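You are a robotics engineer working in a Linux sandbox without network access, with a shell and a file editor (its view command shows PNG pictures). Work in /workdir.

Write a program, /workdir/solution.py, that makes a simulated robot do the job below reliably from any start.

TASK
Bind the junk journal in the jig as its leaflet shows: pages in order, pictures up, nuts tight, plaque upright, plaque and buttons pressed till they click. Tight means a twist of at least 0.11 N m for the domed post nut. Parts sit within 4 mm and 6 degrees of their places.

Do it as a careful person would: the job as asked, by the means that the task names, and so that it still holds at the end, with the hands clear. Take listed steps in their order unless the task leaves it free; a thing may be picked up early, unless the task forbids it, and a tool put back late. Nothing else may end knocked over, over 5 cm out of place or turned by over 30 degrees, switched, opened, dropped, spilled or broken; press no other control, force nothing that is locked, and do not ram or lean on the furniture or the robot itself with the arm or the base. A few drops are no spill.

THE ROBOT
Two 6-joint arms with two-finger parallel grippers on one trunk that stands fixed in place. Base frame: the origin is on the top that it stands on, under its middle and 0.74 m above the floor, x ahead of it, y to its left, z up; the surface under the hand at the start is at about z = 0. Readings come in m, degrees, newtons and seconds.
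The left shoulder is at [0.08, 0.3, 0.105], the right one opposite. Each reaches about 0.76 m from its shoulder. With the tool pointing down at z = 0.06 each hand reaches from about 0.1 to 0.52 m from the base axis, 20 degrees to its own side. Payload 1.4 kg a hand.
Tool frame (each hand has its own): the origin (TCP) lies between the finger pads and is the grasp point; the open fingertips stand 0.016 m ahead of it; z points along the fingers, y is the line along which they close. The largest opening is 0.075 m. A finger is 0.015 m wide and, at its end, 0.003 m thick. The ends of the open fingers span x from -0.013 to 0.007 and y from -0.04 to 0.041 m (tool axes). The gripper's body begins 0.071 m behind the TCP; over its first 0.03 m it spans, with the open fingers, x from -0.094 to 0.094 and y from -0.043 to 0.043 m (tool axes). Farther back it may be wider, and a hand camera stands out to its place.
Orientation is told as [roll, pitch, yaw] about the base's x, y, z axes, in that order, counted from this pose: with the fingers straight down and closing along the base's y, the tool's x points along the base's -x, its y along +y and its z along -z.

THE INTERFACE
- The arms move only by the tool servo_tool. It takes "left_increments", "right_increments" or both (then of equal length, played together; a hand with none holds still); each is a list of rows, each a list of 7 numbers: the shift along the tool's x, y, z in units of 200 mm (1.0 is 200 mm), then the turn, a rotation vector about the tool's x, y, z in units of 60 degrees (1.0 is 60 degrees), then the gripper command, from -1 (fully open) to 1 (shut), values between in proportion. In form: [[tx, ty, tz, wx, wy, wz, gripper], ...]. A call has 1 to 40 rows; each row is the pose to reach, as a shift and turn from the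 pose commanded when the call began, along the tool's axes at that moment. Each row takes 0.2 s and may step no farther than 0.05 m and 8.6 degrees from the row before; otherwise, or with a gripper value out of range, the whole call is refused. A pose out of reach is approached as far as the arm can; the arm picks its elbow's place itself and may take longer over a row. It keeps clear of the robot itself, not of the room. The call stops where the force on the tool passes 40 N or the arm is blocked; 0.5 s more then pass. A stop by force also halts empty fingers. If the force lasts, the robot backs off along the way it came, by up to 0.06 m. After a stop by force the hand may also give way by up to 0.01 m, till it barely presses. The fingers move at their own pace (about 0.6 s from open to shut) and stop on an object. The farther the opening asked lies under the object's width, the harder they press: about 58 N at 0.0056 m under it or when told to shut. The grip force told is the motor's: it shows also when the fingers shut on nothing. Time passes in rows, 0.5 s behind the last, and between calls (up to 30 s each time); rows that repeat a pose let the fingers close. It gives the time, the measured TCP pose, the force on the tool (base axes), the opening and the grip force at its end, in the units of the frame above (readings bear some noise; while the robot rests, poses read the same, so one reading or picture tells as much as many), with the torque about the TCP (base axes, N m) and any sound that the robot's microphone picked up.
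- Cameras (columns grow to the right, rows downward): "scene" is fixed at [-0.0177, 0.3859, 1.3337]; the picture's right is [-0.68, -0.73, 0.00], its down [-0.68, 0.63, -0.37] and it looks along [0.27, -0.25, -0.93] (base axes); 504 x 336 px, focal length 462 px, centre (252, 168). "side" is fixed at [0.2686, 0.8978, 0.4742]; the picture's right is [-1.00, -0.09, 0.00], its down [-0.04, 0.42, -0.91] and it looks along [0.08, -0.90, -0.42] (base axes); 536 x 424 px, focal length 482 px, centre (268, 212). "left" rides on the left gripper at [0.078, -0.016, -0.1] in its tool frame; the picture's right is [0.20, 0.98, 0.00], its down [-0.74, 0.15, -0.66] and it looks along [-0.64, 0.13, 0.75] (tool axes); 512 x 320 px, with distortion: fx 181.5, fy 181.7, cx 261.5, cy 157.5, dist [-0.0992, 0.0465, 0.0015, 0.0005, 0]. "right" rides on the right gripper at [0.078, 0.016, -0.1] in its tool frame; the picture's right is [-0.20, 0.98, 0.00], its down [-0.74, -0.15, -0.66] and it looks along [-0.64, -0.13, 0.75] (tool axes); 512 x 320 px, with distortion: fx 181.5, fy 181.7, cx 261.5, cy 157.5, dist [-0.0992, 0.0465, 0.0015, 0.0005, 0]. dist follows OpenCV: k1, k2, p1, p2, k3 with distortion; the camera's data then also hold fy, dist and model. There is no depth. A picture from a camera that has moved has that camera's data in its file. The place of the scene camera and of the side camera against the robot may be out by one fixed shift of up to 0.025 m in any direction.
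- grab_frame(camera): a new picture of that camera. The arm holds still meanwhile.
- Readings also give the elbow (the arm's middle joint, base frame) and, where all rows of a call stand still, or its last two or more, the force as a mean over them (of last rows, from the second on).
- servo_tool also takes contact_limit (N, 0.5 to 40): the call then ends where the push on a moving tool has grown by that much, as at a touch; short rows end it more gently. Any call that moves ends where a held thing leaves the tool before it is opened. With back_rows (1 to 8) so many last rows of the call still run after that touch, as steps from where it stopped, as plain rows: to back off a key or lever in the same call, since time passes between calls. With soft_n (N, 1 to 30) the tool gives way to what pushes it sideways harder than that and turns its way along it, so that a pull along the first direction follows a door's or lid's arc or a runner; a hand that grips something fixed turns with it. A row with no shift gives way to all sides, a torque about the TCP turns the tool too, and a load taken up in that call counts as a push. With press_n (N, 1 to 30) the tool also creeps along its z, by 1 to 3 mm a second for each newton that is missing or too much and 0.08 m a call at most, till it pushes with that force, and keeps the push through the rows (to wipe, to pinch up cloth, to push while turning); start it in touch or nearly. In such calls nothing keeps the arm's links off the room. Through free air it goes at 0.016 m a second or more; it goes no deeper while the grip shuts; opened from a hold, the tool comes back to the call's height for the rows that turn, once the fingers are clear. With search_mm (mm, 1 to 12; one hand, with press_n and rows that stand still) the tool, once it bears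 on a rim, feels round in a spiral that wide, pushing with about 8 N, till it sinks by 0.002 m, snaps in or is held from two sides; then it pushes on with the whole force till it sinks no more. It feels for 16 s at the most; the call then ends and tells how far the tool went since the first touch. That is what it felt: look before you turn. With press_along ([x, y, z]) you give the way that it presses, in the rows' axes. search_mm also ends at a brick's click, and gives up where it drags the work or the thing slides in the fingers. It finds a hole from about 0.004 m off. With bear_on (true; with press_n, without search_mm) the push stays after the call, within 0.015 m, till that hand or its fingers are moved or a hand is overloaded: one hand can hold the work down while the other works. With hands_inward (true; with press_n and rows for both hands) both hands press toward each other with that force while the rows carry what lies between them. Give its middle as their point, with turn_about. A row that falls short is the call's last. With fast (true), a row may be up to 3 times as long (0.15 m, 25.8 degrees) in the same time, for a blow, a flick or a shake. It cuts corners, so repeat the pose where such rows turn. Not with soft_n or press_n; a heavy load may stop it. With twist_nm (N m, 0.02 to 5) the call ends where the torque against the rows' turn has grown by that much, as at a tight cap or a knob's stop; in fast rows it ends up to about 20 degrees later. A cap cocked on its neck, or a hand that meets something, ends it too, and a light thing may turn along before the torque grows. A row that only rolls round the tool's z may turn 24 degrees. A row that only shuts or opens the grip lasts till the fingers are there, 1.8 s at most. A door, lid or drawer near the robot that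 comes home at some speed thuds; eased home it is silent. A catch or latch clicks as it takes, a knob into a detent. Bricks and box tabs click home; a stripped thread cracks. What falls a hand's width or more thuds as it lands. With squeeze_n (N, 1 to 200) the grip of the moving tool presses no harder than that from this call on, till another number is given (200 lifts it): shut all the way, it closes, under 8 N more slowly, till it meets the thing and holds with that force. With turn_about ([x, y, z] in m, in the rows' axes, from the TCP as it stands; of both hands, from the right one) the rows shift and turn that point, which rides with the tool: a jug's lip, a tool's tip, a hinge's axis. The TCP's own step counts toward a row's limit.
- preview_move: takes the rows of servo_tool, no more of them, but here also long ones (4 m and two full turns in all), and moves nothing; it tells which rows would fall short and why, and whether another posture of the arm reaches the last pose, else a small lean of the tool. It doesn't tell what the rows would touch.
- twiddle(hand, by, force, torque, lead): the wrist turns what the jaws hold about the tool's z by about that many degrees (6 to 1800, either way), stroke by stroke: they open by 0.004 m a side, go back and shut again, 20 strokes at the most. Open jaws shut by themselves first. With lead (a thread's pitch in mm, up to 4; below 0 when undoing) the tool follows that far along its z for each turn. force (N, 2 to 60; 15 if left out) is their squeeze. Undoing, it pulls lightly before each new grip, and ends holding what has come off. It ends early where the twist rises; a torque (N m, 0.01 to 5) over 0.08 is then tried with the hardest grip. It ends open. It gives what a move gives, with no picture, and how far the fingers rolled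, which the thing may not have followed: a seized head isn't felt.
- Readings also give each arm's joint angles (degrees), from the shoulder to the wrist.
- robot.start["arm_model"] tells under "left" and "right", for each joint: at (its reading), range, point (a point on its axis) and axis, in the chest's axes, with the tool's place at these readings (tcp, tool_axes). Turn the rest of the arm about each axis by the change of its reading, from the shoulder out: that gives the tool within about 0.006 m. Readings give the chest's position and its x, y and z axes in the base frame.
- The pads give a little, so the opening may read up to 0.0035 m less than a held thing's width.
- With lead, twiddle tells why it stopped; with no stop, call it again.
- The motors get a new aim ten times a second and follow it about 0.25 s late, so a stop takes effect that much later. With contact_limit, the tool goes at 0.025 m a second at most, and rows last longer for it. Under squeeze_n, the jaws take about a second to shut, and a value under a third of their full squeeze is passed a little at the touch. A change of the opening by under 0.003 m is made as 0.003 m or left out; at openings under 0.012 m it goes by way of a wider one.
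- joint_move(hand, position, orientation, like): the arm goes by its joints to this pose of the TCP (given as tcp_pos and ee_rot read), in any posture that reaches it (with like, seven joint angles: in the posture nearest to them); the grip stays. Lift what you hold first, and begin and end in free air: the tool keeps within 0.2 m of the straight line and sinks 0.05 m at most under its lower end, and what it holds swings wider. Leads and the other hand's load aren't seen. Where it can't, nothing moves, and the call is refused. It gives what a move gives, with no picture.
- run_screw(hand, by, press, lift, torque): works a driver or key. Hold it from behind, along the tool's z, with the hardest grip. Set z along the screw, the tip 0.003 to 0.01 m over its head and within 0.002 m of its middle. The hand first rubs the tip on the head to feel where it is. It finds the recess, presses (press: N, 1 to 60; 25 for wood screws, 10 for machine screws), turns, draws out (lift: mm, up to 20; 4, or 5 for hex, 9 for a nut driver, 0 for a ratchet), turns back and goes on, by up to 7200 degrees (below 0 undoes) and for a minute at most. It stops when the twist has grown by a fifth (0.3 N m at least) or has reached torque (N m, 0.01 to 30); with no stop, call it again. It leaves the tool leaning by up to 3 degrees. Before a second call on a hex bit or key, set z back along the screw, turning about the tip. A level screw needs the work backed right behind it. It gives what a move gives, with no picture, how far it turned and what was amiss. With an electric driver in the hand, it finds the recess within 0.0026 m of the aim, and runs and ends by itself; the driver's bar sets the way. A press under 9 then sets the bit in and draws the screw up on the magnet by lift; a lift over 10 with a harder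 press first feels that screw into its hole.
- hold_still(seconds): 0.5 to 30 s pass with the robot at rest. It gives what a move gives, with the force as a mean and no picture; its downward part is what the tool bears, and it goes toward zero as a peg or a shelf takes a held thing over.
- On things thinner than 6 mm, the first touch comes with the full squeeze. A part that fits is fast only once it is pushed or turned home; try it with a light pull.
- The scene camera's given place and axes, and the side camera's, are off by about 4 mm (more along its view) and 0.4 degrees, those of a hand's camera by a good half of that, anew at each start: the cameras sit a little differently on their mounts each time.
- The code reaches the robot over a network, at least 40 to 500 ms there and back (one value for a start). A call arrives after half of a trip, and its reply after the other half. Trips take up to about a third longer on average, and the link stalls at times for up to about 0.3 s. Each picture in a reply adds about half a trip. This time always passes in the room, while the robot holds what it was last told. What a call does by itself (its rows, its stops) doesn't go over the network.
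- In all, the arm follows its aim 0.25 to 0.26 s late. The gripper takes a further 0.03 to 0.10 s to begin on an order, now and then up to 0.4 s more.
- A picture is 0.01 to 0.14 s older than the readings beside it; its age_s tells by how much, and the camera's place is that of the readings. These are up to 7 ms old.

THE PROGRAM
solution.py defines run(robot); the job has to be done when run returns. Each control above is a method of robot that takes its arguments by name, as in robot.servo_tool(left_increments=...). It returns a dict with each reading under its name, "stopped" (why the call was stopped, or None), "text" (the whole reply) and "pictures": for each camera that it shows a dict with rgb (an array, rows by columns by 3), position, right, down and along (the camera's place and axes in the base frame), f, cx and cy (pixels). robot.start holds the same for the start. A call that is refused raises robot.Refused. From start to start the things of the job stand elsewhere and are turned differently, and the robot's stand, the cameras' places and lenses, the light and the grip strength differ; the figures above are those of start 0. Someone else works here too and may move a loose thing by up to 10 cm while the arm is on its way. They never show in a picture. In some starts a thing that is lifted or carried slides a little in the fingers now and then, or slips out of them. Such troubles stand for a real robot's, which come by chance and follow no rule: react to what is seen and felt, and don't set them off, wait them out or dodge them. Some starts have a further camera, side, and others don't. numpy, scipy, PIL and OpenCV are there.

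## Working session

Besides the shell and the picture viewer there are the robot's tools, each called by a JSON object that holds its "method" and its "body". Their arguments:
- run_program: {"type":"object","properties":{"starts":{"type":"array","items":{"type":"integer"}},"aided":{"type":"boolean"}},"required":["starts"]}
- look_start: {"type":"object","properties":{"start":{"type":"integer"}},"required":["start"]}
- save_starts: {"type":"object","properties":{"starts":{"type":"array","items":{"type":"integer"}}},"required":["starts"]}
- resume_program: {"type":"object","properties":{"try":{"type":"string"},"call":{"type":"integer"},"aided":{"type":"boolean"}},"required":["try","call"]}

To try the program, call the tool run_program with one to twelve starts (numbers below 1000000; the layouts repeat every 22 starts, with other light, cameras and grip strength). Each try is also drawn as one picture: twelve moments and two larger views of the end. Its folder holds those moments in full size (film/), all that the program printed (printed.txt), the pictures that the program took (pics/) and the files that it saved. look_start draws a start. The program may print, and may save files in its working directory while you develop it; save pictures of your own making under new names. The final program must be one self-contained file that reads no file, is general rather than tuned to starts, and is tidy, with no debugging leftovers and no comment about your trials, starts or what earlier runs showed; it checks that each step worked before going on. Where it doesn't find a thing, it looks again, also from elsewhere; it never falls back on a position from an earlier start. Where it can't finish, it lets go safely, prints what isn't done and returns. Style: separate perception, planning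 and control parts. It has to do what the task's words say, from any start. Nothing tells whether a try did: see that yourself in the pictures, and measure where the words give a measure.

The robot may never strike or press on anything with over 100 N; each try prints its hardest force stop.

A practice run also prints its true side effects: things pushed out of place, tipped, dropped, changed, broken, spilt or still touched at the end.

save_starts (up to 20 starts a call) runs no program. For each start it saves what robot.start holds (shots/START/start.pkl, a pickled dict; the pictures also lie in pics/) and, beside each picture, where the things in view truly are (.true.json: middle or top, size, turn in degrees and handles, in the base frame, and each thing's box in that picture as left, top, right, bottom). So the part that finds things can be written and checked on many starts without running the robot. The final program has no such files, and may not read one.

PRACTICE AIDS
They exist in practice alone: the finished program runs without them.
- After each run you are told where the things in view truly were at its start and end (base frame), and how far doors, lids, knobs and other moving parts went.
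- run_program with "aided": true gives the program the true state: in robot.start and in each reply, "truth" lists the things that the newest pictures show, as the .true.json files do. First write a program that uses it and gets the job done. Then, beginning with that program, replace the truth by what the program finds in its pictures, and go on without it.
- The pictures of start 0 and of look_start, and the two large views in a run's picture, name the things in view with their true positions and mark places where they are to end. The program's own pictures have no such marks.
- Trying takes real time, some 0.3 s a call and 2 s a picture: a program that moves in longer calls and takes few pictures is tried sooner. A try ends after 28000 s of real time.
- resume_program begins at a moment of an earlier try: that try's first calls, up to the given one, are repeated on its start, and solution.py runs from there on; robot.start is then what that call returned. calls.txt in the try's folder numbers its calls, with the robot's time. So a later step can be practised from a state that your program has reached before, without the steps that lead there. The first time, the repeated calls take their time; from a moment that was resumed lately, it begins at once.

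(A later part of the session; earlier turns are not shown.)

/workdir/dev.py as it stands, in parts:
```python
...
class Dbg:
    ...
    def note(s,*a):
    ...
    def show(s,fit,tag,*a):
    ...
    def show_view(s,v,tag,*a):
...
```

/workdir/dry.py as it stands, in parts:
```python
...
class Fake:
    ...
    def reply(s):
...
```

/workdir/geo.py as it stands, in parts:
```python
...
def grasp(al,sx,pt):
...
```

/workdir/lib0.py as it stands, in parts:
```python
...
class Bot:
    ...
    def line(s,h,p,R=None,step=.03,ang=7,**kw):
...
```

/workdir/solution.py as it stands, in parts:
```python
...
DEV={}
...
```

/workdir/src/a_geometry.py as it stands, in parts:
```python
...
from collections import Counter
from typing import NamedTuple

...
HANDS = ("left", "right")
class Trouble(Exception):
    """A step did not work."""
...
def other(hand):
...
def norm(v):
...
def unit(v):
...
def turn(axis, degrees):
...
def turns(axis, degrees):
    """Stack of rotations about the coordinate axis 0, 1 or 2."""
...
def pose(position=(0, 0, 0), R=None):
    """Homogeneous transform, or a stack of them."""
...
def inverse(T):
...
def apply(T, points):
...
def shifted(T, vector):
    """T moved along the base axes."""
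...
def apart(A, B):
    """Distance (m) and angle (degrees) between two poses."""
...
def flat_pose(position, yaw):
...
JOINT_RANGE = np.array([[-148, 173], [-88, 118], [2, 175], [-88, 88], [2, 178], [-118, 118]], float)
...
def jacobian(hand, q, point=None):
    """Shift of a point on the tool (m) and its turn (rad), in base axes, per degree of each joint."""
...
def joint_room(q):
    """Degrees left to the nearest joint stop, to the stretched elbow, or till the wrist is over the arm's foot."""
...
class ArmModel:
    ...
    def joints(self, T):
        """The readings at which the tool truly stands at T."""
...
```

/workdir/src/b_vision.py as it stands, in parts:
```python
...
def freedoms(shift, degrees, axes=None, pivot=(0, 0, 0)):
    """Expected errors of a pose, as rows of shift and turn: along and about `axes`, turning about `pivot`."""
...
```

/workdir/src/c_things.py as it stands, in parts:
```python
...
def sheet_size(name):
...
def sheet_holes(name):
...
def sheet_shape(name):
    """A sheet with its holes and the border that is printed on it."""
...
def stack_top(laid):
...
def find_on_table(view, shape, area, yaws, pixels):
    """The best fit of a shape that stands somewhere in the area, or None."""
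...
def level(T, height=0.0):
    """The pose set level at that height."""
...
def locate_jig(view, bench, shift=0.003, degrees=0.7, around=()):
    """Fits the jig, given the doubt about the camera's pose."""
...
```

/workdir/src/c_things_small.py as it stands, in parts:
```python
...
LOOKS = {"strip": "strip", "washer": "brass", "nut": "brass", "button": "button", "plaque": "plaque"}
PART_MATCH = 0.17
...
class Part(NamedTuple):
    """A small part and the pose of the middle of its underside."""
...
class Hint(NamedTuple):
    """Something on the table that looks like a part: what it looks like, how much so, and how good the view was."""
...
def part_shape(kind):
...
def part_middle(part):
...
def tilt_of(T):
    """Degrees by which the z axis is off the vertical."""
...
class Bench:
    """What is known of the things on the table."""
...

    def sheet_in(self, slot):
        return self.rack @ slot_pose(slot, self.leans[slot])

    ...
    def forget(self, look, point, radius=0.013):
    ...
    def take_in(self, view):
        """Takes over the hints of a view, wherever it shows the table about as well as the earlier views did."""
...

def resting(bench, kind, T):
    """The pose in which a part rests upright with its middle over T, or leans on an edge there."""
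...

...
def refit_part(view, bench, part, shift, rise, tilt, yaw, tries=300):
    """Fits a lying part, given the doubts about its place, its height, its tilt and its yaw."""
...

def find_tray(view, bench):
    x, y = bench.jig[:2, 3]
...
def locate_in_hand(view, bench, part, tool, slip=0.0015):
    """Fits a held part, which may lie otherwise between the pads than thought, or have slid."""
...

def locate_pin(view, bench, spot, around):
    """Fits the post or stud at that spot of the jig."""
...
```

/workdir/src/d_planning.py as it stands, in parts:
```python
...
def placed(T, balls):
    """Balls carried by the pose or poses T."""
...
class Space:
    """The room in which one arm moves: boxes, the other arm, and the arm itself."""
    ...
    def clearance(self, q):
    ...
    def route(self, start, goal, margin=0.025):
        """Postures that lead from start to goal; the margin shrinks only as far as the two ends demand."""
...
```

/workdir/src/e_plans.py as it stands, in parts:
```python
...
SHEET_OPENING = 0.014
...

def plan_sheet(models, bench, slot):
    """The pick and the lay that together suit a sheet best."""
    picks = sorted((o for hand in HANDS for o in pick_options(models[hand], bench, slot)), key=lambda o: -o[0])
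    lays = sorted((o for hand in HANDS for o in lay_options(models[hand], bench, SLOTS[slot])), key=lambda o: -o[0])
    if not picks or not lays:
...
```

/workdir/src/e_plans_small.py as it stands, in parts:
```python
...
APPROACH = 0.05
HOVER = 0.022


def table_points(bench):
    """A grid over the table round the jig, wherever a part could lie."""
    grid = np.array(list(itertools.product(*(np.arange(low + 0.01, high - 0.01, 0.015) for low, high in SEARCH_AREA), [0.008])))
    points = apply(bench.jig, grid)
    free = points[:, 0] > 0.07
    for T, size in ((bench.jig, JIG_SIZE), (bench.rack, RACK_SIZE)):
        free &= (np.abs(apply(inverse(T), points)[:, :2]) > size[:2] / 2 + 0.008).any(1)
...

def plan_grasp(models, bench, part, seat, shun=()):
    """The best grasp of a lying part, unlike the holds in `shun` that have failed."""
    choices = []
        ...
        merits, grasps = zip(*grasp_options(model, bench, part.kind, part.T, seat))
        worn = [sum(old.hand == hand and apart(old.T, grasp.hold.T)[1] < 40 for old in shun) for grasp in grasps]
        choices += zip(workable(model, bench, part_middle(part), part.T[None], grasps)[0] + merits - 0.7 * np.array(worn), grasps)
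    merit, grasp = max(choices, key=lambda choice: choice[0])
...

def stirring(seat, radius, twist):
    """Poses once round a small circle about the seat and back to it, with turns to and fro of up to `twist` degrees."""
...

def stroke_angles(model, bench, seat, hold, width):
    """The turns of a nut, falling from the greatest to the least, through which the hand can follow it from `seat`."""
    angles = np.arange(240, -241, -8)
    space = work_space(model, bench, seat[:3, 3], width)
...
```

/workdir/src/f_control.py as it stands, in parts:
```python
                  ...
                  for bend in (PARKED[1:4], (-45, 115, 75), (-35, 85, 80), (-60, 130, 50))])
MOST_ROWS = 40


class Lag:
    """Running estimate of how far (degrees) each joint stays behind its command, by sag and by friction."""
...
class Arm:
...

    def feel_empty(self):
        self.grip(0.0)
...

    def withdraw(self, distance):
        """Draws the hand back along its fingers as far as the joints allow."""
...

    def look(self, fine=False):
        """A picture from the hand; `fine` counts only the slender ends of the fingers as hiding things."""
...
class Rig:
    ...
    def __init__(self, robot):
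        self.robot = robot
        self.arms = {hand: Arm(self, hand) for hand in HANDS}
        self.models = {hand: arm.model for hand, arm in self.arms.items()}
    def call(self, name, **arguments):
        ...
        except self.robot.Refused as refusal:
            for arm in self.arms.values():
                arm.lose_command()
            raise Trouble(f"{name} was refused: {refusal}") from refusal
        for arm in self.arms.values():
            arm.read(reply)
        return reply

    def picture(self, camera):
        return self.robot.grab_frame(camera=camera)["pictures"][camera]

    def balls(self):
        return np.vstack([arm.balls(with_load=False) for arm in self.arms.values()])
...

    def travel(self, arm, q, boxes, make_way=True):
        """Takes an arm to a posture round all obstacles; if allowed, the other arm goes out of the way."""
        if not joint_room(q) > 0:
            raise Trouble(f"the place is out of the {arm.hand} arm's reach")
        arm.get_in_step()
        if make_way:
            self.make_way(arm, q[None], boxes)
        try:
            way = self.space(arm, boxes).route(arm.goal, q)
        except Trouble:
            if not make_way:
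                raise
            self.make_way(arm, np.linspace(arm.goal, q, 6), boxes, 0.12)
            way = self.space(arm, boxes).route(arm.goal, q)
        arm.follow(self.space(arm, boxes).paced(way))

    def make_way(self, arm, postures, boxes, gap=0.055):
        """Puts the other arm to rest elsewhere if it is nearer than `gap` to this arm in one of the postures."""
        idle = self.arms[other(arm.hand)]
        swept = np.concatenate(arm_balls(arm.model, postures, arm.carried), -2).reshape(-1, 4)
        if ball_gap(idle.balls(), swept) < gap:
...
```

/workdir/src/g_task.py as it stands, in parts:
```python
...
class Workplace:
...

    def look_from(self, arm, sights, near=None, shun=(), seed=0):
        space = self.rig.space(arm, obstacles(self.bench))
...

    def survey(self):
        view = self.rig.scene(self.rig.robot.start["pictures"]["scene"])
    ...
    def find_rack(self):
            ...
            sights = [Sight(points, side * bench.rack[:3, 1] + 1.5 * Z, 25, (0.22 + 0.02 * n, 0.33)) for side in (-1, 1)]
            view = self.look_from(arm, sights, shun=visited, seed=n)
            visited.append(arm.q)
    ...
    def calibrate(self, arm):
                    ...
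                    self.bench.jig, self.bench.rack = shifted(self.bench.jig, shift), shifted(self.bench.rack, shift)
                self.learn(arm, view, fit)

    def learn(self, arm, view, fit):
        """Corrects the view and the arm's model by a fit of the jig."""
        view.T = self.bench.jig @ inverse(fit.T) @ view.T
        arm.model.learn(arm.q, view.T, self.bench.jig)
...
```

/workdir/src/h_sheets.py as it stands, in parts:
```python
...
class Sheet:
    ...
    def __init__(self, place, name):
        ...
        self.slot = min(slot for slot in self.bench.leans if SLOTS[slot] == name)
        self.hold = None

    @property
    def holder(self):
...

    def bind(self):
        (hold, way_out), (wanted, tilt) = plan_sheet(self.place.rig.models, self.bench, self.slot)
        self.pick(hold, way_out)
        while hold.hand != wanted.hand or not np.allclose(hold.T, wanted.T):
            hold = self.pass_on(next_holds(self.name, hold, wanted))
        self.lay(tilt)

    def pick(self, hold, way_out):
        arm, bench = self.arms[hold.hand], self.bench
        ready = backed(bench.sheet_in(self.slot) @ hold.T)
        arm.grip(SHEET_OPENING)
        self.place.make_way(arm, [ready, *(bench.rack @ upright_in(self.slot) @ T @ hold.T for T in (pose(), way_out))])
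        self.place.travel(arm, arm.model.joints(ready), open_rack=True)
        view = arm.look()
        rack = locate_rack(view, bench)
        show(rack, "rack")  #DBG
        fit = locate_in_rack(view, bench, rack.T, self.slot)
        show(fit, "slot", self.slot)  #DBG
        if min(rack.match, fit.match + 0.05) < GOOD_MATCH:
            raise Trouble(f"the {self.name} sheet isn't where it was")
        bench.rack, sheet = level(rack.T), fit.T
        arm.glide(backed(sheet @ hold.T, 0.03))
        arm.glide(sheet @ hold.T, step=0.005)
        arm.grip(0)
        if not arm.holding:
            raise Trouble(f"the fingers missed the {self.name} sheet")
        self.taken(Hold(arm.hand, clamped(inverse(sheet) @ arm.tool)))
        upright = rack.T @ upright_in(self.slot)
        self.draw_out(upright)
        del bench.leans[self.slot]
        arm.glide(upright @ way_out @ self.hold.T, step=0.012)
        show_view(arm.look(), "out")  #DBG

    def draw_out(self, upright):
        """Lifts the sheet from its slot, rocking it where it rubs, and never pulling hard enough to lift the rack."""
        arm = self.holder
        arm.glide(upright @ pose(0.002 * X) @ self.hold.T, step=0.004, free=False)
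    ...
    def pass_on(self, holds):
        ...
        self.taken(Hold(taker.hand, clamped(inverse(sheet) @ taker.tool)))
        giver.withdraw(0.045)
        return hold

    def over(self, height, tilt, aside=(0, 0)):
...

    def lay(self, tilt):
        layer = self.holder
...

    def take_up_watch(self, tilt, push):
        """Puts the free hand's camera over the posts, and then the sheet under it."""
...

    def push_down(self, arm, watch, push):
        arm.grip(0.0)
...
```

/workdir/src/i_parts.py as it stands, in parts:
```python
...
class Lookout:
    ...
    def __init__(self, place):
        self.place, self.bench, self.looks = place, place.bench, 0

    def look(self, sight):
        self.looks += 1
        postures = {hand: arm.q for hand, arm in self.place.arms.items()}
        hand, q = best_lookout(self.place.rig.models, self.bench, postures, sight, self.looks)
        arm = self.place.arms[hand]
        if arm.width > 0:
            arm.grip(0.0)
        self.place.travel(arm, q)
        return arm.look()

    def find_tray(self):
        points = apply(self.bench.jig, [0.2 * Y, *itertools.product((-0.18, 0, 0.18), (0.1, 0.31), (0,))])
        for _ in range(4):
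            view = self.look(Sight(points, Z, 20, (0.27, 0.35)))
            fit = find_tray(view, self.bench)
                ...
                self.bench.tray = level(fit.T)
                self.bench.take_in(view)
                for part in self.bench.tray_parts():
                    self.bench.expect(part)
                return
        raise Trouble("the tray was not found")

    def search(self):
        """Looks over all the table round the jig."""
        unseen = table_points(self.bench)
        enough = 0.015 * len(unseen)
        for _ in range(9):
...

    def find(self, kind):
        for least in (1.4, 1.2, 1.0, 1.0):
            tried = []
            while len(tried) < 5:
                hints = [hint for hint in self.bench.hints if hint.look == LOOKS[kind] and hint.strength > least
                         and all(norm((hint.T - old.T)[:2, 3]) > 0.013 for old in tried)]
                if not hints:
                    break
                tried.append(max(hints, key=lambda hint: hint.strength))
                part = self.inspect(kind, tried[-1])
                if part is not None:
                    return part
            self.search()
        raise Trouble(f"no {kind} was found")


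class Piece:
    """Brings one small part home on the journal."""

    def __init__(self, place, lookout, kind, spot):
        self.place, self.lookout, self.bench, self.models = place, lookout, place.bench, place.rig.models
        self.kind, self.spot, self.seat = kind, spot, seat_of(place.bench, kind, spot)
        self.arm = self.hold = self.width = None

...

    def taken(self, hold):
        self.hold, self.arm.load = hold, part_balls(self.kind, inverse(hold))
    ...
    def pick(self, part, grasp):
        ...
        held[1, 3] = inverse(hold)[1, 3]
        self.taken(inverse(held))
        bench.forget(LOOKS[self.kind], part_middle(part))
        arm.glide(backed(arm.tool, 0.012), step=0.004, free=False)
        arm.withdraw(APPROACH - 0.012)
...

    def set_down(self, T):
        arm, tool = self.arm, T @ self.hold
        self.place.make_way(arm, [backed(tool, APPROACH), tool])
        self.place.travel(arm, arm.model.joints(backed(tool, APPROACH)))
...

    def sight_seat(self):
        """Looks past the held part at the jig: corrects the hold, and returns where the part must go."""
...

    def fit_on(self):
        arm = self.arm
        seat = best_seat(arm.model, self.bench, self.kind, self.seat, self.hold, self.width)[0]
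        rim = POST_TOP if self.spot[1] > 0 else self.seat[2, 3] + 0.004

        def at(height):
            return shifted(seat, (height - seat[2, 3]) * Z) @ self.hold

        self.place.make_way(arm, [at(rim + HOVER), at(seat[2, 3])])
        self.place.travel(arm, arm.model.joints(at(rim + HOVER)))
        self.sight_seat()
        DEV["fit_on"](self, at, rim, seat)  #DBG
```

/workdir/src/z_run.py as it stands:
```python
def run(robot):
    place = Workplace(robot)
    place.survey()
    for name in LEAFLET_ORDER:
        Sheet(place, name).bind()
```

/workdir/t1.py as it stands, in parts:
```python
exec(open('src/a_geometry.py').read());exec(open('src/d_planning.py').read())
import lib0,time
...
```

```bash
cd /workdir; cp -r src src_ctx6; python - <<'E'
def sub(p,a,b,cnt=1):
    s=open(p).read();assert a in s,(p,a);open(p,'w').write(s.replace(a,b,cnt))
def between(p,a,b,new):
    s=open(p).read();i=s.index(a);j=s.index(b,i) if b else len(s);open(p,'w').write(s[:i]+new+s[j:])
# ---- control
p='src/f_control.py'
sub(p,'MOST_ROWS = 40','JOINT_STIFFNESS = np.array([1.4, 1.4, 1.4, 0.175, 0.175, 0.175])\nMOST_ROWS = 40')
between(p,'    def withdraw(self','    def look(self','''    def withdraw(self, distance, space=None):
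        """Draws the hand back along its fingers as far as the joints allow, and the space if one is given."""
        postures = straight_way(self.model, self.goal, backed(self.tool, distance), 0.007)
        able = joint_room(postures) > 0
        if space:
            able &= space.clearance(postures) > min(space.clearance(self.q[None])[0] - 0.003, 0.008)
        if able[0]:
            self.follow(postures[np.minimum.accumulate(able)], free=space is None)

    def grip(self, width):
        self.width = float(width)
        self.send([self.command] * 2)

    def push(self, rest, point, force):
        """From the posture `rest`, bears straight down on a point with about that force, by the joints' own springs."""
        torques = np.degrees(jacobian(self.hand, rest, point)[:3].T @ (-force * Z))
        pressed = np.clip(rest + torques / JOINT_STIFFNESS, JOINT_RANGE[:, 0] + 1.5, JOINT_RANGE[:, 1] - 1.5)
        self.follow(np.linspace(self.goal, pressed, 4)[1:], free=False)

''')
sub(p,'''        self.robot = robot
        self.arms = {''','''        self.robot, self.sounds = robot, []
        self.arms = {''')
sub(p,'''            arm.read(reply)
        return reply
''','''            arm.read(reply)
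        self.sounds += [line for line in reply["text"].splitlines() if line.startswith("heard")]
        return reply

    def heard(self, *sounds):
        return any(sound in line for line in self.sounds for sound in sounds)
''')
between(p,'    def travel(self','    def make_way(self','''    def travel(self, arm, q, boxes, make_way=True):
        """Takes an arm to a posture round all obstacles; if allowed, the other arm goes out of the way."""
        def go():
            arm.get_in_step()
            if make_way:
                self.make_way(arm, q[None], boxes)
            try:
                way = self.space(arm, boxes).route(arm.goal, q)
            except Trouble:
                if not make_way:
                    raise
                self.make_way(arm, np.linspace(arm.goal, q, 6), boxes, 0.12)
                way = self.space(arm, boxes).route(arm.goal, q)
            arm.follow(self.space(arm, boxes).paced(way))

        if not joint_room(q) > 0:
            raise Trouble(f"the place is out of the {arm.hand} arm's reach")
        persist(go, arm.check_load, 3, Stop)

''')
sub(p,'''    def feel_empty(self):''','''    def check_load(self):
        if len(self.load) and not self.holding:
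            raise Trouble(f"the {self.hand} hand has lost what it held")

    def feel_empty(self):''')
sub(p,'''class Lag:''','''def persist(step, recover=lambda: None, times=4, troubles=(Trouble, ValueError)):
    """Does a step; after a trouble it recovers and does the step anew, up to that many times in all."""
    for _ in range(times - 1):
        try:
            return step()
        except troubles as trouble:
            print("again, because", trouble)
            note("AGAIN", trouble, "" if isinstance(trouble, Trouble) else __import__("traceback").format_exc())  #DBG
            recover()
    return step()


class Lag:''')
# ---- workplace
p='src/g_task.py'
between(p,'    def look_from(self','    def survey(self','''    def back_off(self, arm):
        """Draws a hand back from whatever it is at, as far as there is room."""
        arm.withdraw(STAND_OFF, self.rig.space(arm, obstacles(self.bench, open_rack=True)))
        arm.get_in_step()

    def look_from(self, arm, sights, near=None, shun=()):
        """A picture with one of the sights, from near the posture `near` and unlike those in `shun`."""
        tried = list(shun)

        def look():
            space = self.rig.space(arm, obstacles(self.bench))
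            tried.append(best_viewpoint(space, arm.q if near is None else near, sights, tried, len(tried)))
            self.travel(arm, tried[-1], make_way=False)
            return arm.look()

        return persist(look, times=3)

''')
sub(p,'''        for arm in self.arms.values():
            self.calibrate(arm)''','''        for arm in self.arms.values():
            persist(lambda: self.calibrate(arm), times=2)''')
sub(p,'shun=visited, seed=n)','shun=visited)',2)
sub(p,'''                self.learn(arm, view, fit)

    def learn''','''                self.learn(arm, view, fit)
        if len(arm.model.sightings) < 5:
            raise Trouble(f"the {arm.hand} hand's camera doesn't see the jig well")

    def learn''')
s=open(p).read()+'''
    def clear(self):
        """Puts down whatever a hand still holds, and takes both hands away from the work."""
        for arm in sorted(self.arms.values(), key=lambda arm: len(arm.load)):
            try:
                if len(arm.load):
                    self.travel(arm, plan_put_away(Space(arm.model, arm.carried, obstacles(self.bench)), self.bench, arm.load))
                    arm.grip(arm.opening + 0.02)
                    arm.load = NO_BALLS
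                    self.back_off(arm)
                self.travel(arm, PARKED)
            except Trouble as trouble:
                print(f"the {arm.hand} arm stays where it is:", trouble)
'''
open(p,'w').write(s)
# ---- sheet plans
p='src/e_plans.py'
sub(p,'''def plan_sheet(models, bench, slot):
    """The pick and the lay that together suit a sheet best."""
    picks = sorted((o for hand in HANDS for o in pick_options(models[hand], bench, slot)), key=lambda o: -o[0])
''','''def wear(hold, failed):
    """How many of the holds that have failed are like this one."""
    return sum(old.hand == hold.hand and apart(old.T, hold.T)[1] < 35 for old in failed)


def plan_sheet(models, bench, slot, failed=()):
    """The pick and the lay that together suit a sheet best, the pick unlike those that have failed."""
    picks = sorted(((merit - 0.4 * wear(hold, failed), hold, way_out) for hand in HANDS
                    for merit, hold, way_out in pick_options(models[hand], bench, slot)), key=lambda o: -o[0])
''')
p='src/e_plans_small.py'
sub(p,'''def plan_grasp(models, bench, part, seat, shun=()):
    """The best grasp of a lying part, unlike the holds in `shun` that have failed."""''','''def plan_grasp(models, bench, part, seat, failed=()):
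    """The best grasp of a lying part, unlike the holds that have failed."""''')
sub(p,'''        worn = [sum(old.hand == hand and apart(old.T, grasp.hold.T)[1] < 40 for old in shun) for grasp in grasps]
''','''        worn = [wear(grasp.hold, failed) for grasp in grasps]
''')
between(p,'def stirring(','def stroke_angles(','''def plan_put_away(space, bench, load):
    """A posture in which a hand has its load low over a free part of the table."""
    spots = table_points(bench)[::3] * [1, 1, 0]
    tools = pose(spots, Rotation.random(len(spots) * 40, random_state=0).as_matrix().reshape(40, -1, 3, 3)).reshape(-1, 4, 4)
    balls = placed(tools, space.carried)
    tools[:, 2, 3] += 0.027 - (balls[..., 2] - balls[..., 3]).min(1)
    q, height = space.model.joints(tools), placed(tools, load)[..., 2].max(1)
    for k in np.argsort(np.where(joint_room(q) > 3, height, np.inf))[:300]:
        if space.clearance(q[k, None])[0] > 0.004:
            return q[k]
    raise Trouble("there is no free place on the table")


def next_peck(missed):
    """Where, from the first aim, a hole most likely is after landings at the `missed` places."""
    grid = np.moveaxis(np.mgrid[-20:21, -20:21, 0:1][..., 0], 0, -1) * 0.00025
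    chance = np.exp(-0.5 * (grid ** 2).sum(-1) / 0.0014 ** 2)
    for place in missed:
        chance *= 1 - 0.9 * np.exp(-(np.linalg.norm(grid[..., :2] - place[:2], axis=-1) / 0.0011) ** 4)
    return grid.reshape(-1, 3)[np.argmax(ndimage.gaussian_filter(chance, 3))]


def stirring(radius, twist):
    """Small motions once round a circle and back to its middle, with turns to and fro by `twist` degrees."""
    return [*(flat_pose(radius * turn(Z, angle) @ Y, twist * np.sin(np.radians(2 * angle))) for angle in range(0, 360, 45)), pose()]


''')
sub(p,'HOVER = 0.022','''HOVER = 0.022
STUD_HEIGHT = 0.0035
THREAD_LEAD = 0.0008
STROKE_STEP = 8
TIGHT = 0.16

# How far below the pin's top each part is sent, and how far it must sink to count as being on the pin.
SINKING = {"strip": (0.011, 0.0055), "washer": (0.0075, 0.0025), "nut": (0.007, 0.0016),
           "button": (0.007, 0.0016), "plaque": (0.007, 0.0016)}''')
sub(p,'np.arange(240, -241, -8)','np.arange(240, -241, -STROKE_STEP)')
# ---- sheets
p='src/h_sheets.py'
sub(p,'''        self.hold = None

    @property''','''        self.hold = self.wanted = self.tilt = self.layer = self.watch = self.push = None
        self.picks, self.lays = [], 0

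    @property''')
between(p,'    def bind(self):','        ready = backed(bench.sheet_in','''    def bind(self):
        persist(self.pick, self.leave_in_rack, 5)
        persist(self.lay, self.lift_clear, 5)
        persist(self.push_down, lambda: self.place.back_off(self.layer), 3)
        self.bench.laid.append(self.name)

    def leave_in_rack(self):
        """After a pick that failed: lets the sheet be, and looks anew where the rack is."""
        if self.slot in self.bench.leans:
            if self.hold:
                self.let_go(SHEET_OPENING)
            for arm in (self.arms[hold.hand] for hold in self.picks[-1:]):
                arm.grip(SHEET_OPENING)
                self.place.back_off(arm)
                self.place.travel(arm, PARKED, open_rack=True)
            self.place.find_rack()

    def lift_clear(self):
        """After a pass or a lay that failed: parts the hands, and lifts the sheet off the posts."""
        if self.hold is None:
            return
        holder, free = self.holder, self.arms[other(self.hold.hand)]
        free.grip(0.02)
        self.place.back_off(free)
        holder.check_load()
        if holder.tool[2, 3] < POST_TOP + 0.025:
            holder.glide(shifted(holder.tool, 0.025 * Z), free=False)

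    def pick(self):
        bench = self.bench
        if self.hold:
            return
        (hold, way_out), (self.wanted, self.tilt) = plan_sheet(self.place.rig.models, bench, self.slot, self.picks)
        self.picks.append(hold)
        arm = self.arms[hold.hand]
''')
sub(p,'''        if not arm.holding:
            raise Trouble(f"the fingers missed the {self.name} sheet")''','''        if not arm.holding or arm.opening > sheet_size(self.name)[2] + 0.002:
            raise Trouble(f"the fingers missed the {self.name} sheet")''')
sub(p,'''        giver.withdraw(0.045)
        return hold
''','''        giver.withdraw(0.045)
''')
between(p,'    def lay(self, tilt):','    def take_up_watch','''    def suits(self):
        """Whether the sheet is held about as the lay needs it."""
        shift, degrees = apart(self.hold.T, self.wanted.T)
        return self.hold.hand == self.wanted.hand and shift < 0.009 and degrees < 8

    def lay(self):
        if self.hold is None:
            return
        self.lays += 1
        for passes in range(5):
            if self.suits() and (passes or self.lays % 2):
                break
            self.pass_on(next_holds(self.name, self.hold, self.wanted))
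        self.layer, tilt = self.holder, self.tilt
        self.push = plan_push(self.layer.model, self.bench, self.over(POST_TOP + 0.005, tilt))
        self.watch = self.take_up_watch(tilt, self.push)
        self.thread(self.watch, tilt)
        self.let_go(0.01 + sheet_size(self.name)[2])
        self.layer.withdraw(0.032)
        self.layer.glide(shifted(self.layer.tool, 0.025 * Z))

''')
between(p,'    def push_down(self',None,'''    def push_down(self):
        """Pushes the sheet down the posts with shut fingers, and checks by touch and by sight that it lies there."""
        arm, (above, down) = self.layer, self.push
        arm.grip(0.0)
        self.place.travel(arm, arm.model.joints(above), make_way=False, jig_top=POST_TOP)
        arm.glide(down, step=0.005, free=False)
        note("push short", (arm.shortfall * 1e3).round(1))  #DBG
        short = -arm.shortfall[2]
        arm.glide(above)
        flat = over_posts(self.bench, self.name, stack_top(self.bench.laid), (0, 0))
        fit = Fit([self.watch.look()], sheet_shape(self.name), flat, freedoms((0.001, 0.001, 0.001), (0.5, 0.5, 0.7))).search(500)
        show(fit, "laid", self.name, (apply(inverse(self.bench.jig) @ fit.T, sheet_holes(self.name)) - POSTS).ravel() * 1000)  #DBG
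        if short > 0.009 or fit.match < 0.1:
            raise Trouble(f"the {self.name} sheet doesn't lie flat on the stack")
''')
# ---- parts
p='src/i_parts.py'
between(p,'    def look(self, sight):','    def find_tray','''    def look(self, sight):
        def look():
            self.looks += 1
            postures = {hand: arm.q for hand, arm in self.place.arms.items()}
            hand, q = best_lookout(self.place.rig.models, self.bench, postures, sight, self.looks)
            arm = self.place.arms[hand]
            if arm.width > 0:
                arm.grip(0.0)
            self.place.travel(arm, q)
            return arm.look()

        return persist(look, times=3)

''')
sub(p,'''    def search(self):
        """Looks over all the table round the jig."""''','''    def search(self, kind):
        """Looks over all the table round the jig, for the sake of a part of that kind."""
        if kind in ("strip", "washer"):
            self.find_tray()''')
sub(p,'''            self.bench.take_in(view)
            show_view(view, "survey"''','''            self.bench.take_in(view)
            if kind == "strip":
                self.bench.hints += spot_strip(view, self.bench, patch[0])
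            show_view(view, "survey"''')
between(p,'    def find(self, kind):','class Piece','''    def find(self, kind):
        """The part of that kind to take next."""
        if kind == "nut" and not self.searched:
            self.search(kind)
        for again in (True, True, False):
            tried = []
            while len(tried) < 5:
                hints = [hint for hint in self.bench.hints if hint.look == LOOKS[kind]
                         and all(norm((hint.T - old.T)[:2, 3]) > 0.013 for old in tried)]
                if not hints:
                    break
                tried.append(max(hints, key=lambda hint: hint.strength))
                part = self.inspect(kind, tried[-1])
                if part is not None:
                    return part
            if again:
                self.search(kind)
        raise Trouble(f"no {kind} was found")


''')
sub(p,'self.place, self.bench, self.looks = place, place.bench, 0','self.place, self.bench, self.looks, self.searched = place, place.bench, 0, False')
sub(p,'''        unseen = table_points(self.bench)
''','''        self.searched, unseen = True, table_points(self.bench)
''')
between(p,'        self.arm = self.hold = self.width = None','    def taken(self','''        self.arm = self.hold = self.width = self.part = None
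        self.failed, self.grasp = [], None

    def mount(self):
        seat = persist(self.bring, self.recover, 5)
        if self.kind == "nut":
            self.screw_down(seat)
        self.let_go(0.008)
        self.bench.mounted.append(Part(self.kind, self.seat))
        persist(lambda: self.arm.withdraw(APPROACH), self.arm.get_in_step, 2)
        show(refit_part(self.arm.look(fine=True), Bench.without_last(self.bench), Part(self.kind, self.seat), 0.0015, 0.001, 0, 2), "home_" + self.kind)  #DBG

    def bring(self):
        """Takes the part, setting it down for a better hold where that is needed, and puts it on its pin."""
        for _ in range(4):
            self.grasp, self.part = None, self.lookout.find(self.kind)
            self.grasp = plan_grasp(self.models, self.bench, self.part, self.seat, self.failed)
            self.pick(self.part, self.grasp)
            if self.grasp.final:
                return self.fit_on()
            self.set_down()
        raise Trouble(f"no good hold on the {self.kind} was found")

    def recover(self):
        """After a trouble: leaves the part on the table, and takes the hand away."""
        if self.grasp is None:
            return
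        self.failed.append(self.grasp.hold)
        if self.hold is not None and self.arm.holding:
            self.arm.glide(shifted(self.arm.tool, 0.02 * Z), free=False)
            self.set_down()
        else:
            self.let_go()
            self.place.back_off(self.arm)

''')
sub(p,'''    def set_down(self, T):
        arm, tool = self.arm, T @ self.hold
''','''    def set_down(self):
        arm = self.arm
        T = plan_set_down(self.models, self.bench, self.part, Grasp(Hold(arm.hand, self.hold), self.width, False), self.seat)
        tool = T @ self.hold
''')
sub(p,'''        self.taken(inverse(held))
        bench.forget(LOOKS[self.kind], part_middle(part))
''','''        self.taken(inverse(held))
        bench.forget(LOOKS[self.kind], part_middle(part))
''')
between(p,'    def sight_seat(self):',None,'''    def fit_on(self):
        """Puts the held part on its pin, presses it home if it is one that snaps, and returns its seat as it is turned."""
        arm = self.arm
        seat = best_seat(arm.model, self.bench, self.kind, self.seat, self.hold, self.width)[0]
        snaps = self.kind in ("button", "plaque")
        on_top = shifted(seat, (STUD_HEIGHT if snaps else POST_TOP - seat[2, 3]) * Z)
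        self.place.make_way(arm, [shifted(on_top, HOVER * Z) @ self.hold, seat @ self.hold])
        self.place.travel(arm, arm.model.joints(shifted(on_top, HOVER * Z) @ self.hold))
        for side in (1, -1, 1):
            self.sight()
            self.place.rig.sounds.clear()
            if self.thread(on_top, side) and (not snaps or self.snap()):
                return seat
            arm.glide(shifted(arm.tool, 0.008 * Z), shifted(on_top, HOVER * Z) @ self.hold, step=0.005, free=False)
            arm.get_in_step()
        raise Trouble(f"the {self.kind} doesn't go on")

    def sight(self):
        """Looks past the held part at the jig, and corrects both the arm's model and the hold."""
        arm, bench = self.arm, self.bench
        arm.check_load()
        view = arm.look(fine=True)
        carried = inverse(view.T) @ arm.tool
        fit = locate_jig(view, bench, around=[(arm.tool @ inverse(self.hold), part_shape(self.kind))])
        show(fit, "jig")  #DBG
        if fit.match > GOOD_MATCH - 0.08:
            self.place.learn(arm, view, fit)
        tool = view.T @ carried
        fits = [locate_in_hand(view, bench, Part(self.kind, tool @ inverse(self.hold)), tool, slip) for slip in (0.0015, 0.005)]
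        held = fits[fits[1].match > fits[0].match + 0.07]
        show(held, "held_" + self.kind, "tilt", tilt_of(held.T), [round(f.match, 2) for f in fits])  #DBG
        if held.match > PART_MATCH:
            self.taken(inverse(held.T) @ arm.tool)

    def land(self, T, depth, stir=()):
        """Lifts the part a little, takes it over the pose T and sends it that far below; returns its shift from T."""
        arm, below = self.arm, shifted(T, -depth * Z)
        here = arm.tool @ inverse(self.hold)
        rise = max(T[2, 3] + 0.0035 - here[2, 3], 0)
        poses = [shifted(here, rise * Z), shifted(T, 0.0035 * Z), below, *(below @ motion for motion in stir)]
        arm.glide(*(each @ self.hold for each in poses), step=0.003, free=False)
        return (arm.tool @ inverse(self.hold) - T)[:3, 3]

    def thread(self, on_top, side):
        """Feels for the pin's top with the part held aside, then pecks about till the part sinks below that height."""
        depth, least = SINKING[self.kind]
        aside = 0.004 * side * unit((on_top @ self.hold)[:3, 1] * [1, 1, 0])
        rim = self.land(shifted(on_top, aside), 0.008)[2]
        note("rim", rim * 1e3, self.arm.reply[self.arm.hand + "_wrist_force"])  #DBG
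        on_top, missed = shifted(on_top, rim * Z), []
        while len(missed) < 9:
            aim = next_peck(missed)
            stir = stirring(0.002, 1.2 * (self.kind == "strip")) if missed and self.kind in ("strip", "washer", "nut") else ()
            landed = aim + self.land(shifted(on_top, aim), depth, stir)
            note("peck", (aim * 1e3).round(1), (landed * 1e3).round(1), self.arm.reply[self.arm.hand + "_wrist_force"])  #DBG
            if landed[2] < -least or self.place.rig.heard("snap", "click"):
                return True
            missed.append(landed)
        return False

    def snap(self):
        """Presses harder and harder till the part is heard to snap in."""
        arm, rig = self.arm, self.place.rig
        rest, point = arm.q, apply(arm.tool, inverse(self.hold)[:3, 3])
        for force in (12, 19, 26, 32, 38):
            if not rig.heard("snap", "click"):
                with suppress(Stop):
                    arm.push(rest, point, force)
                note("pushed", force, ((arm.tool - arm.model.tool(rest))[:3, 3] * 1e3).round(1), arm.reply[arm.hand + "_wrist_force"], arm.reply[arm.hand + "_wrist_torque"], rig.sounds)  #DBG
        arm.follow(np.linspace(arm.goal, rest, 3)[1:], free=False)
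        return rig.heard("snap", "click")

    def screw_down(self, seat):
        """Turns the nut stroke by stroke till two strokes running end on the twist that it takes."""
        arm = self.arm
        angles = stroke_angles(arm.model, self.bench, seat, self.hold, self.width)
        start, turned, tight = (arm.tool @ inverse(self.hold))[2, 3] - seat[2, 3] - 0.0005, 0, 0
        while turned < 4000:
            height = start - min(THREAD_LEAD * turned / 360, 0.003)
            postures = arm.model.joints(shifted(seat @ pose(R=turns(2, angles)), height * Z) @ self.hold)
            first = int(np.argmin(effort(postures, arm.q)))
            if turned:
                arm.grip(self.width + 0.008)
                arm.get_in_step()
                begin = max(first - 6, 0) if tight else 0
                with suppress(Stop):
                    arm.follow(postures[begin:first + 1][::-1], free=False)
                first = int(np.argmin(effort(postures, arm.q)))
                arm.grip(0.0)
                if not arm.holding:
                    raise Trouble("the nut has come off its post")
            stroke = np.linspace(postures[first], postures[min(first + 6, len(angles) - 1)], 16) if tight else postures[first:]
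            tight = tight + 1 if arm.twist(stroke, TIGHT) else 0
            turned += STROKE_STEP * max(int(np.argmin(effort(postures, arm.q))) - first, 1)
            note("stroke", turned, tight, angles[[0, -1]], ((arm.tool @ inverse(self.hold) - seat)[:3, 3] * 1e3).round(1), arm.reply[arm.hand + "_wrist_torque"])  #DBG
            if tight == 2:
                return
        raise Trouble("the nut doesn't get tight")
''')
sub('src/f_control.py','''    def look(self''','''    def twist(self, postures, torque):
        """Turns what is held through the postures; tells whether it bore that torque before their end."""
        try:
            self.follow(postures, free=False, twist_nm=torque)
        except Stop as stop:
            return "torque" in str(stop)
        return False

    def look(self''')
sub('src/a_geometry.py','from typing import','from contextlib import suppress\nfrom typing import')
p='src/c_things_small.py'
between(p,'def locate_pin(',None,'')
s=open(p).read().rstrip()+'\n';open(p,'w').write(s)
sub(p,'def resting(','''def spot_strip(view, bench, near):
    """Hints of the strip on the table round a point."""
    fit = find_on_table(view, part_shape("strip"), [(middle - 0.14, middle + 0.14) for middle in near[:2]], range(0, 180, 6), 6)
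    return [Hint("strip", 1 + fit.match, level(fit.T, 0.008), 9.0)] if fit and fit.match > PART_MATCH else []


def resting(''')
sub(p,'''    def sheet_in(self''','''    def without_last(self):  #DBG
        b = __import__("copy").copy(self); b.mounted = b.mounted[:-1]; return b  #DBG
    def sheet_in(self''')
open('src/z_run.py','w').write('''def run(robot):
    place = Workplace(robot)
    to_do = [f"{name} sheet" for name in LEAFLET_ORDER] + [kind for kind, _ in PART_ORDER]
    try:
        place.survey()
        for name in LEAFLET_ORDER:
            DEV["checkpoint"](place, f"s{len(place.bench.laid)}")  #DBG
            Sheet(place, name).bind()
            del to_do[0]
        DEV["checkpoint"](place, "s11")  #DBG
        lookout = Lookout(place)
        lookout.find_tray()
        for kind, spot in PART_ORDER:
            DEV["checkpoint"](lookout, f"p{len(place.bench.mounted)}")  #DBG
            Piece(place, lookout, kind, spot).mount()
            del to_do[0]
        print("The journal is bound.")
    except (Trouble, ValueError) as trouble:
        note("GAVE UP", __import__("traceback").format_exc())  #DBG
        print(f"Not done: {', '.join(to_do)}; {trouble}.")
    if place.bench:
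        place.clear()
''')
E
sed -n 1,200p src/i_parts.py | sed -n 20,48p
```

```text
            self.place.travel(arm, q)
            return arm.look()

        return persist(look, times=3)

    def find_tray(self):
        points = apply(self.bench.jig, [0.2 * Y, *itertools.product((-0.18, 0, 0.18), (0.1, 0.31), (0,))])
        for _ in range(4):
            view = self.look(Sight(points, Z, 20, (0.27, 0.35)))
            fit = find_tray(view, self.bench)
            show(fit, "tray")  #DBG
            if fit is not None and fit.match > GOOD_MATCH:
                self.bench.tray = level(fit.T)
                self.bench.take_in(view)
                for part in self.bench.tray_parts():
                    self.bench.expect(part)
                return
        raise Trouble("the tray was not found")

    def search(self, kind):
        """Looks over all the table round the jig, for the sake of a part of that kind."""
        if kind in ("strip", "washer"):
            self.find_tray()
        self.searched, unseen = True, table_points(self.bench)
        enough = 0.015 * len(unseen)
        for _ in range(9):
            if len(unseen) < enough:
                break
            patch = next_patch(self.bench, unseen)
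```

```bash
cd /workdir && cat solution.py && ls && wc -l src/*.py
```

```text
import os;os.environ['OPENBLAS_NUM_THREADS']='1'
import sys;sys.path.insert(0,'/workdir')
import dev
DEV={}
dev.load(globals());cv2.setNumThreads(1)
whole=run
def main(robot):
    DEV['checkpoint']=lambda state,tag:dev.save(globals(),robot,state,tag)
    whole(robot)
def run(robot): dev.harness(globals(),robot,main)
__pycache__
ba1.py
build.py
cu.py
dev.py
dry.py
f1.py
f2.py
f3.py
g1.py
geo.py
hints_all.pkl
jigs.pkl
lg.sh
lib0.py
m.py
mont.py
pics
pl.py
plaque_avg.pkl
runs
shots
solution.py
src
src_ctx6
start0
stub_full.py
t1.py
t10.py
t11.py
t12.py
t13.py
t14.py
t15.py
t16.py
t17.py
t18.py
t19.py
t2.py
t20.py
t21.py
t22.py
t23.py
t24.py
t25.py
t26.py
t27.py
t28.py
t29.py
t3.py
t30.py
t31.py
t32.out
t32.py
t33.py
t34.py
t35.py
t36.py
t37.py
t38.py
t4.py
t5.py
t6.py
t7.py
t8.py
t9.py
tab.py
top.py
v
x_old.py
zoom.py
   268 src/a_geometry.py
   414 src/b_vision.py
   136 src/c_things.py
   301 src/c_things_small.py
   172 src/d_planning.py
   305 src/e_plans.py
   292 src/e_plans_small.py
   241 src/f_control.py
   109 src/g_task.py
   235 src/h_sheets.py
   297 src/i_parts.py
    22 src/z_run.py
  2792 total
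```

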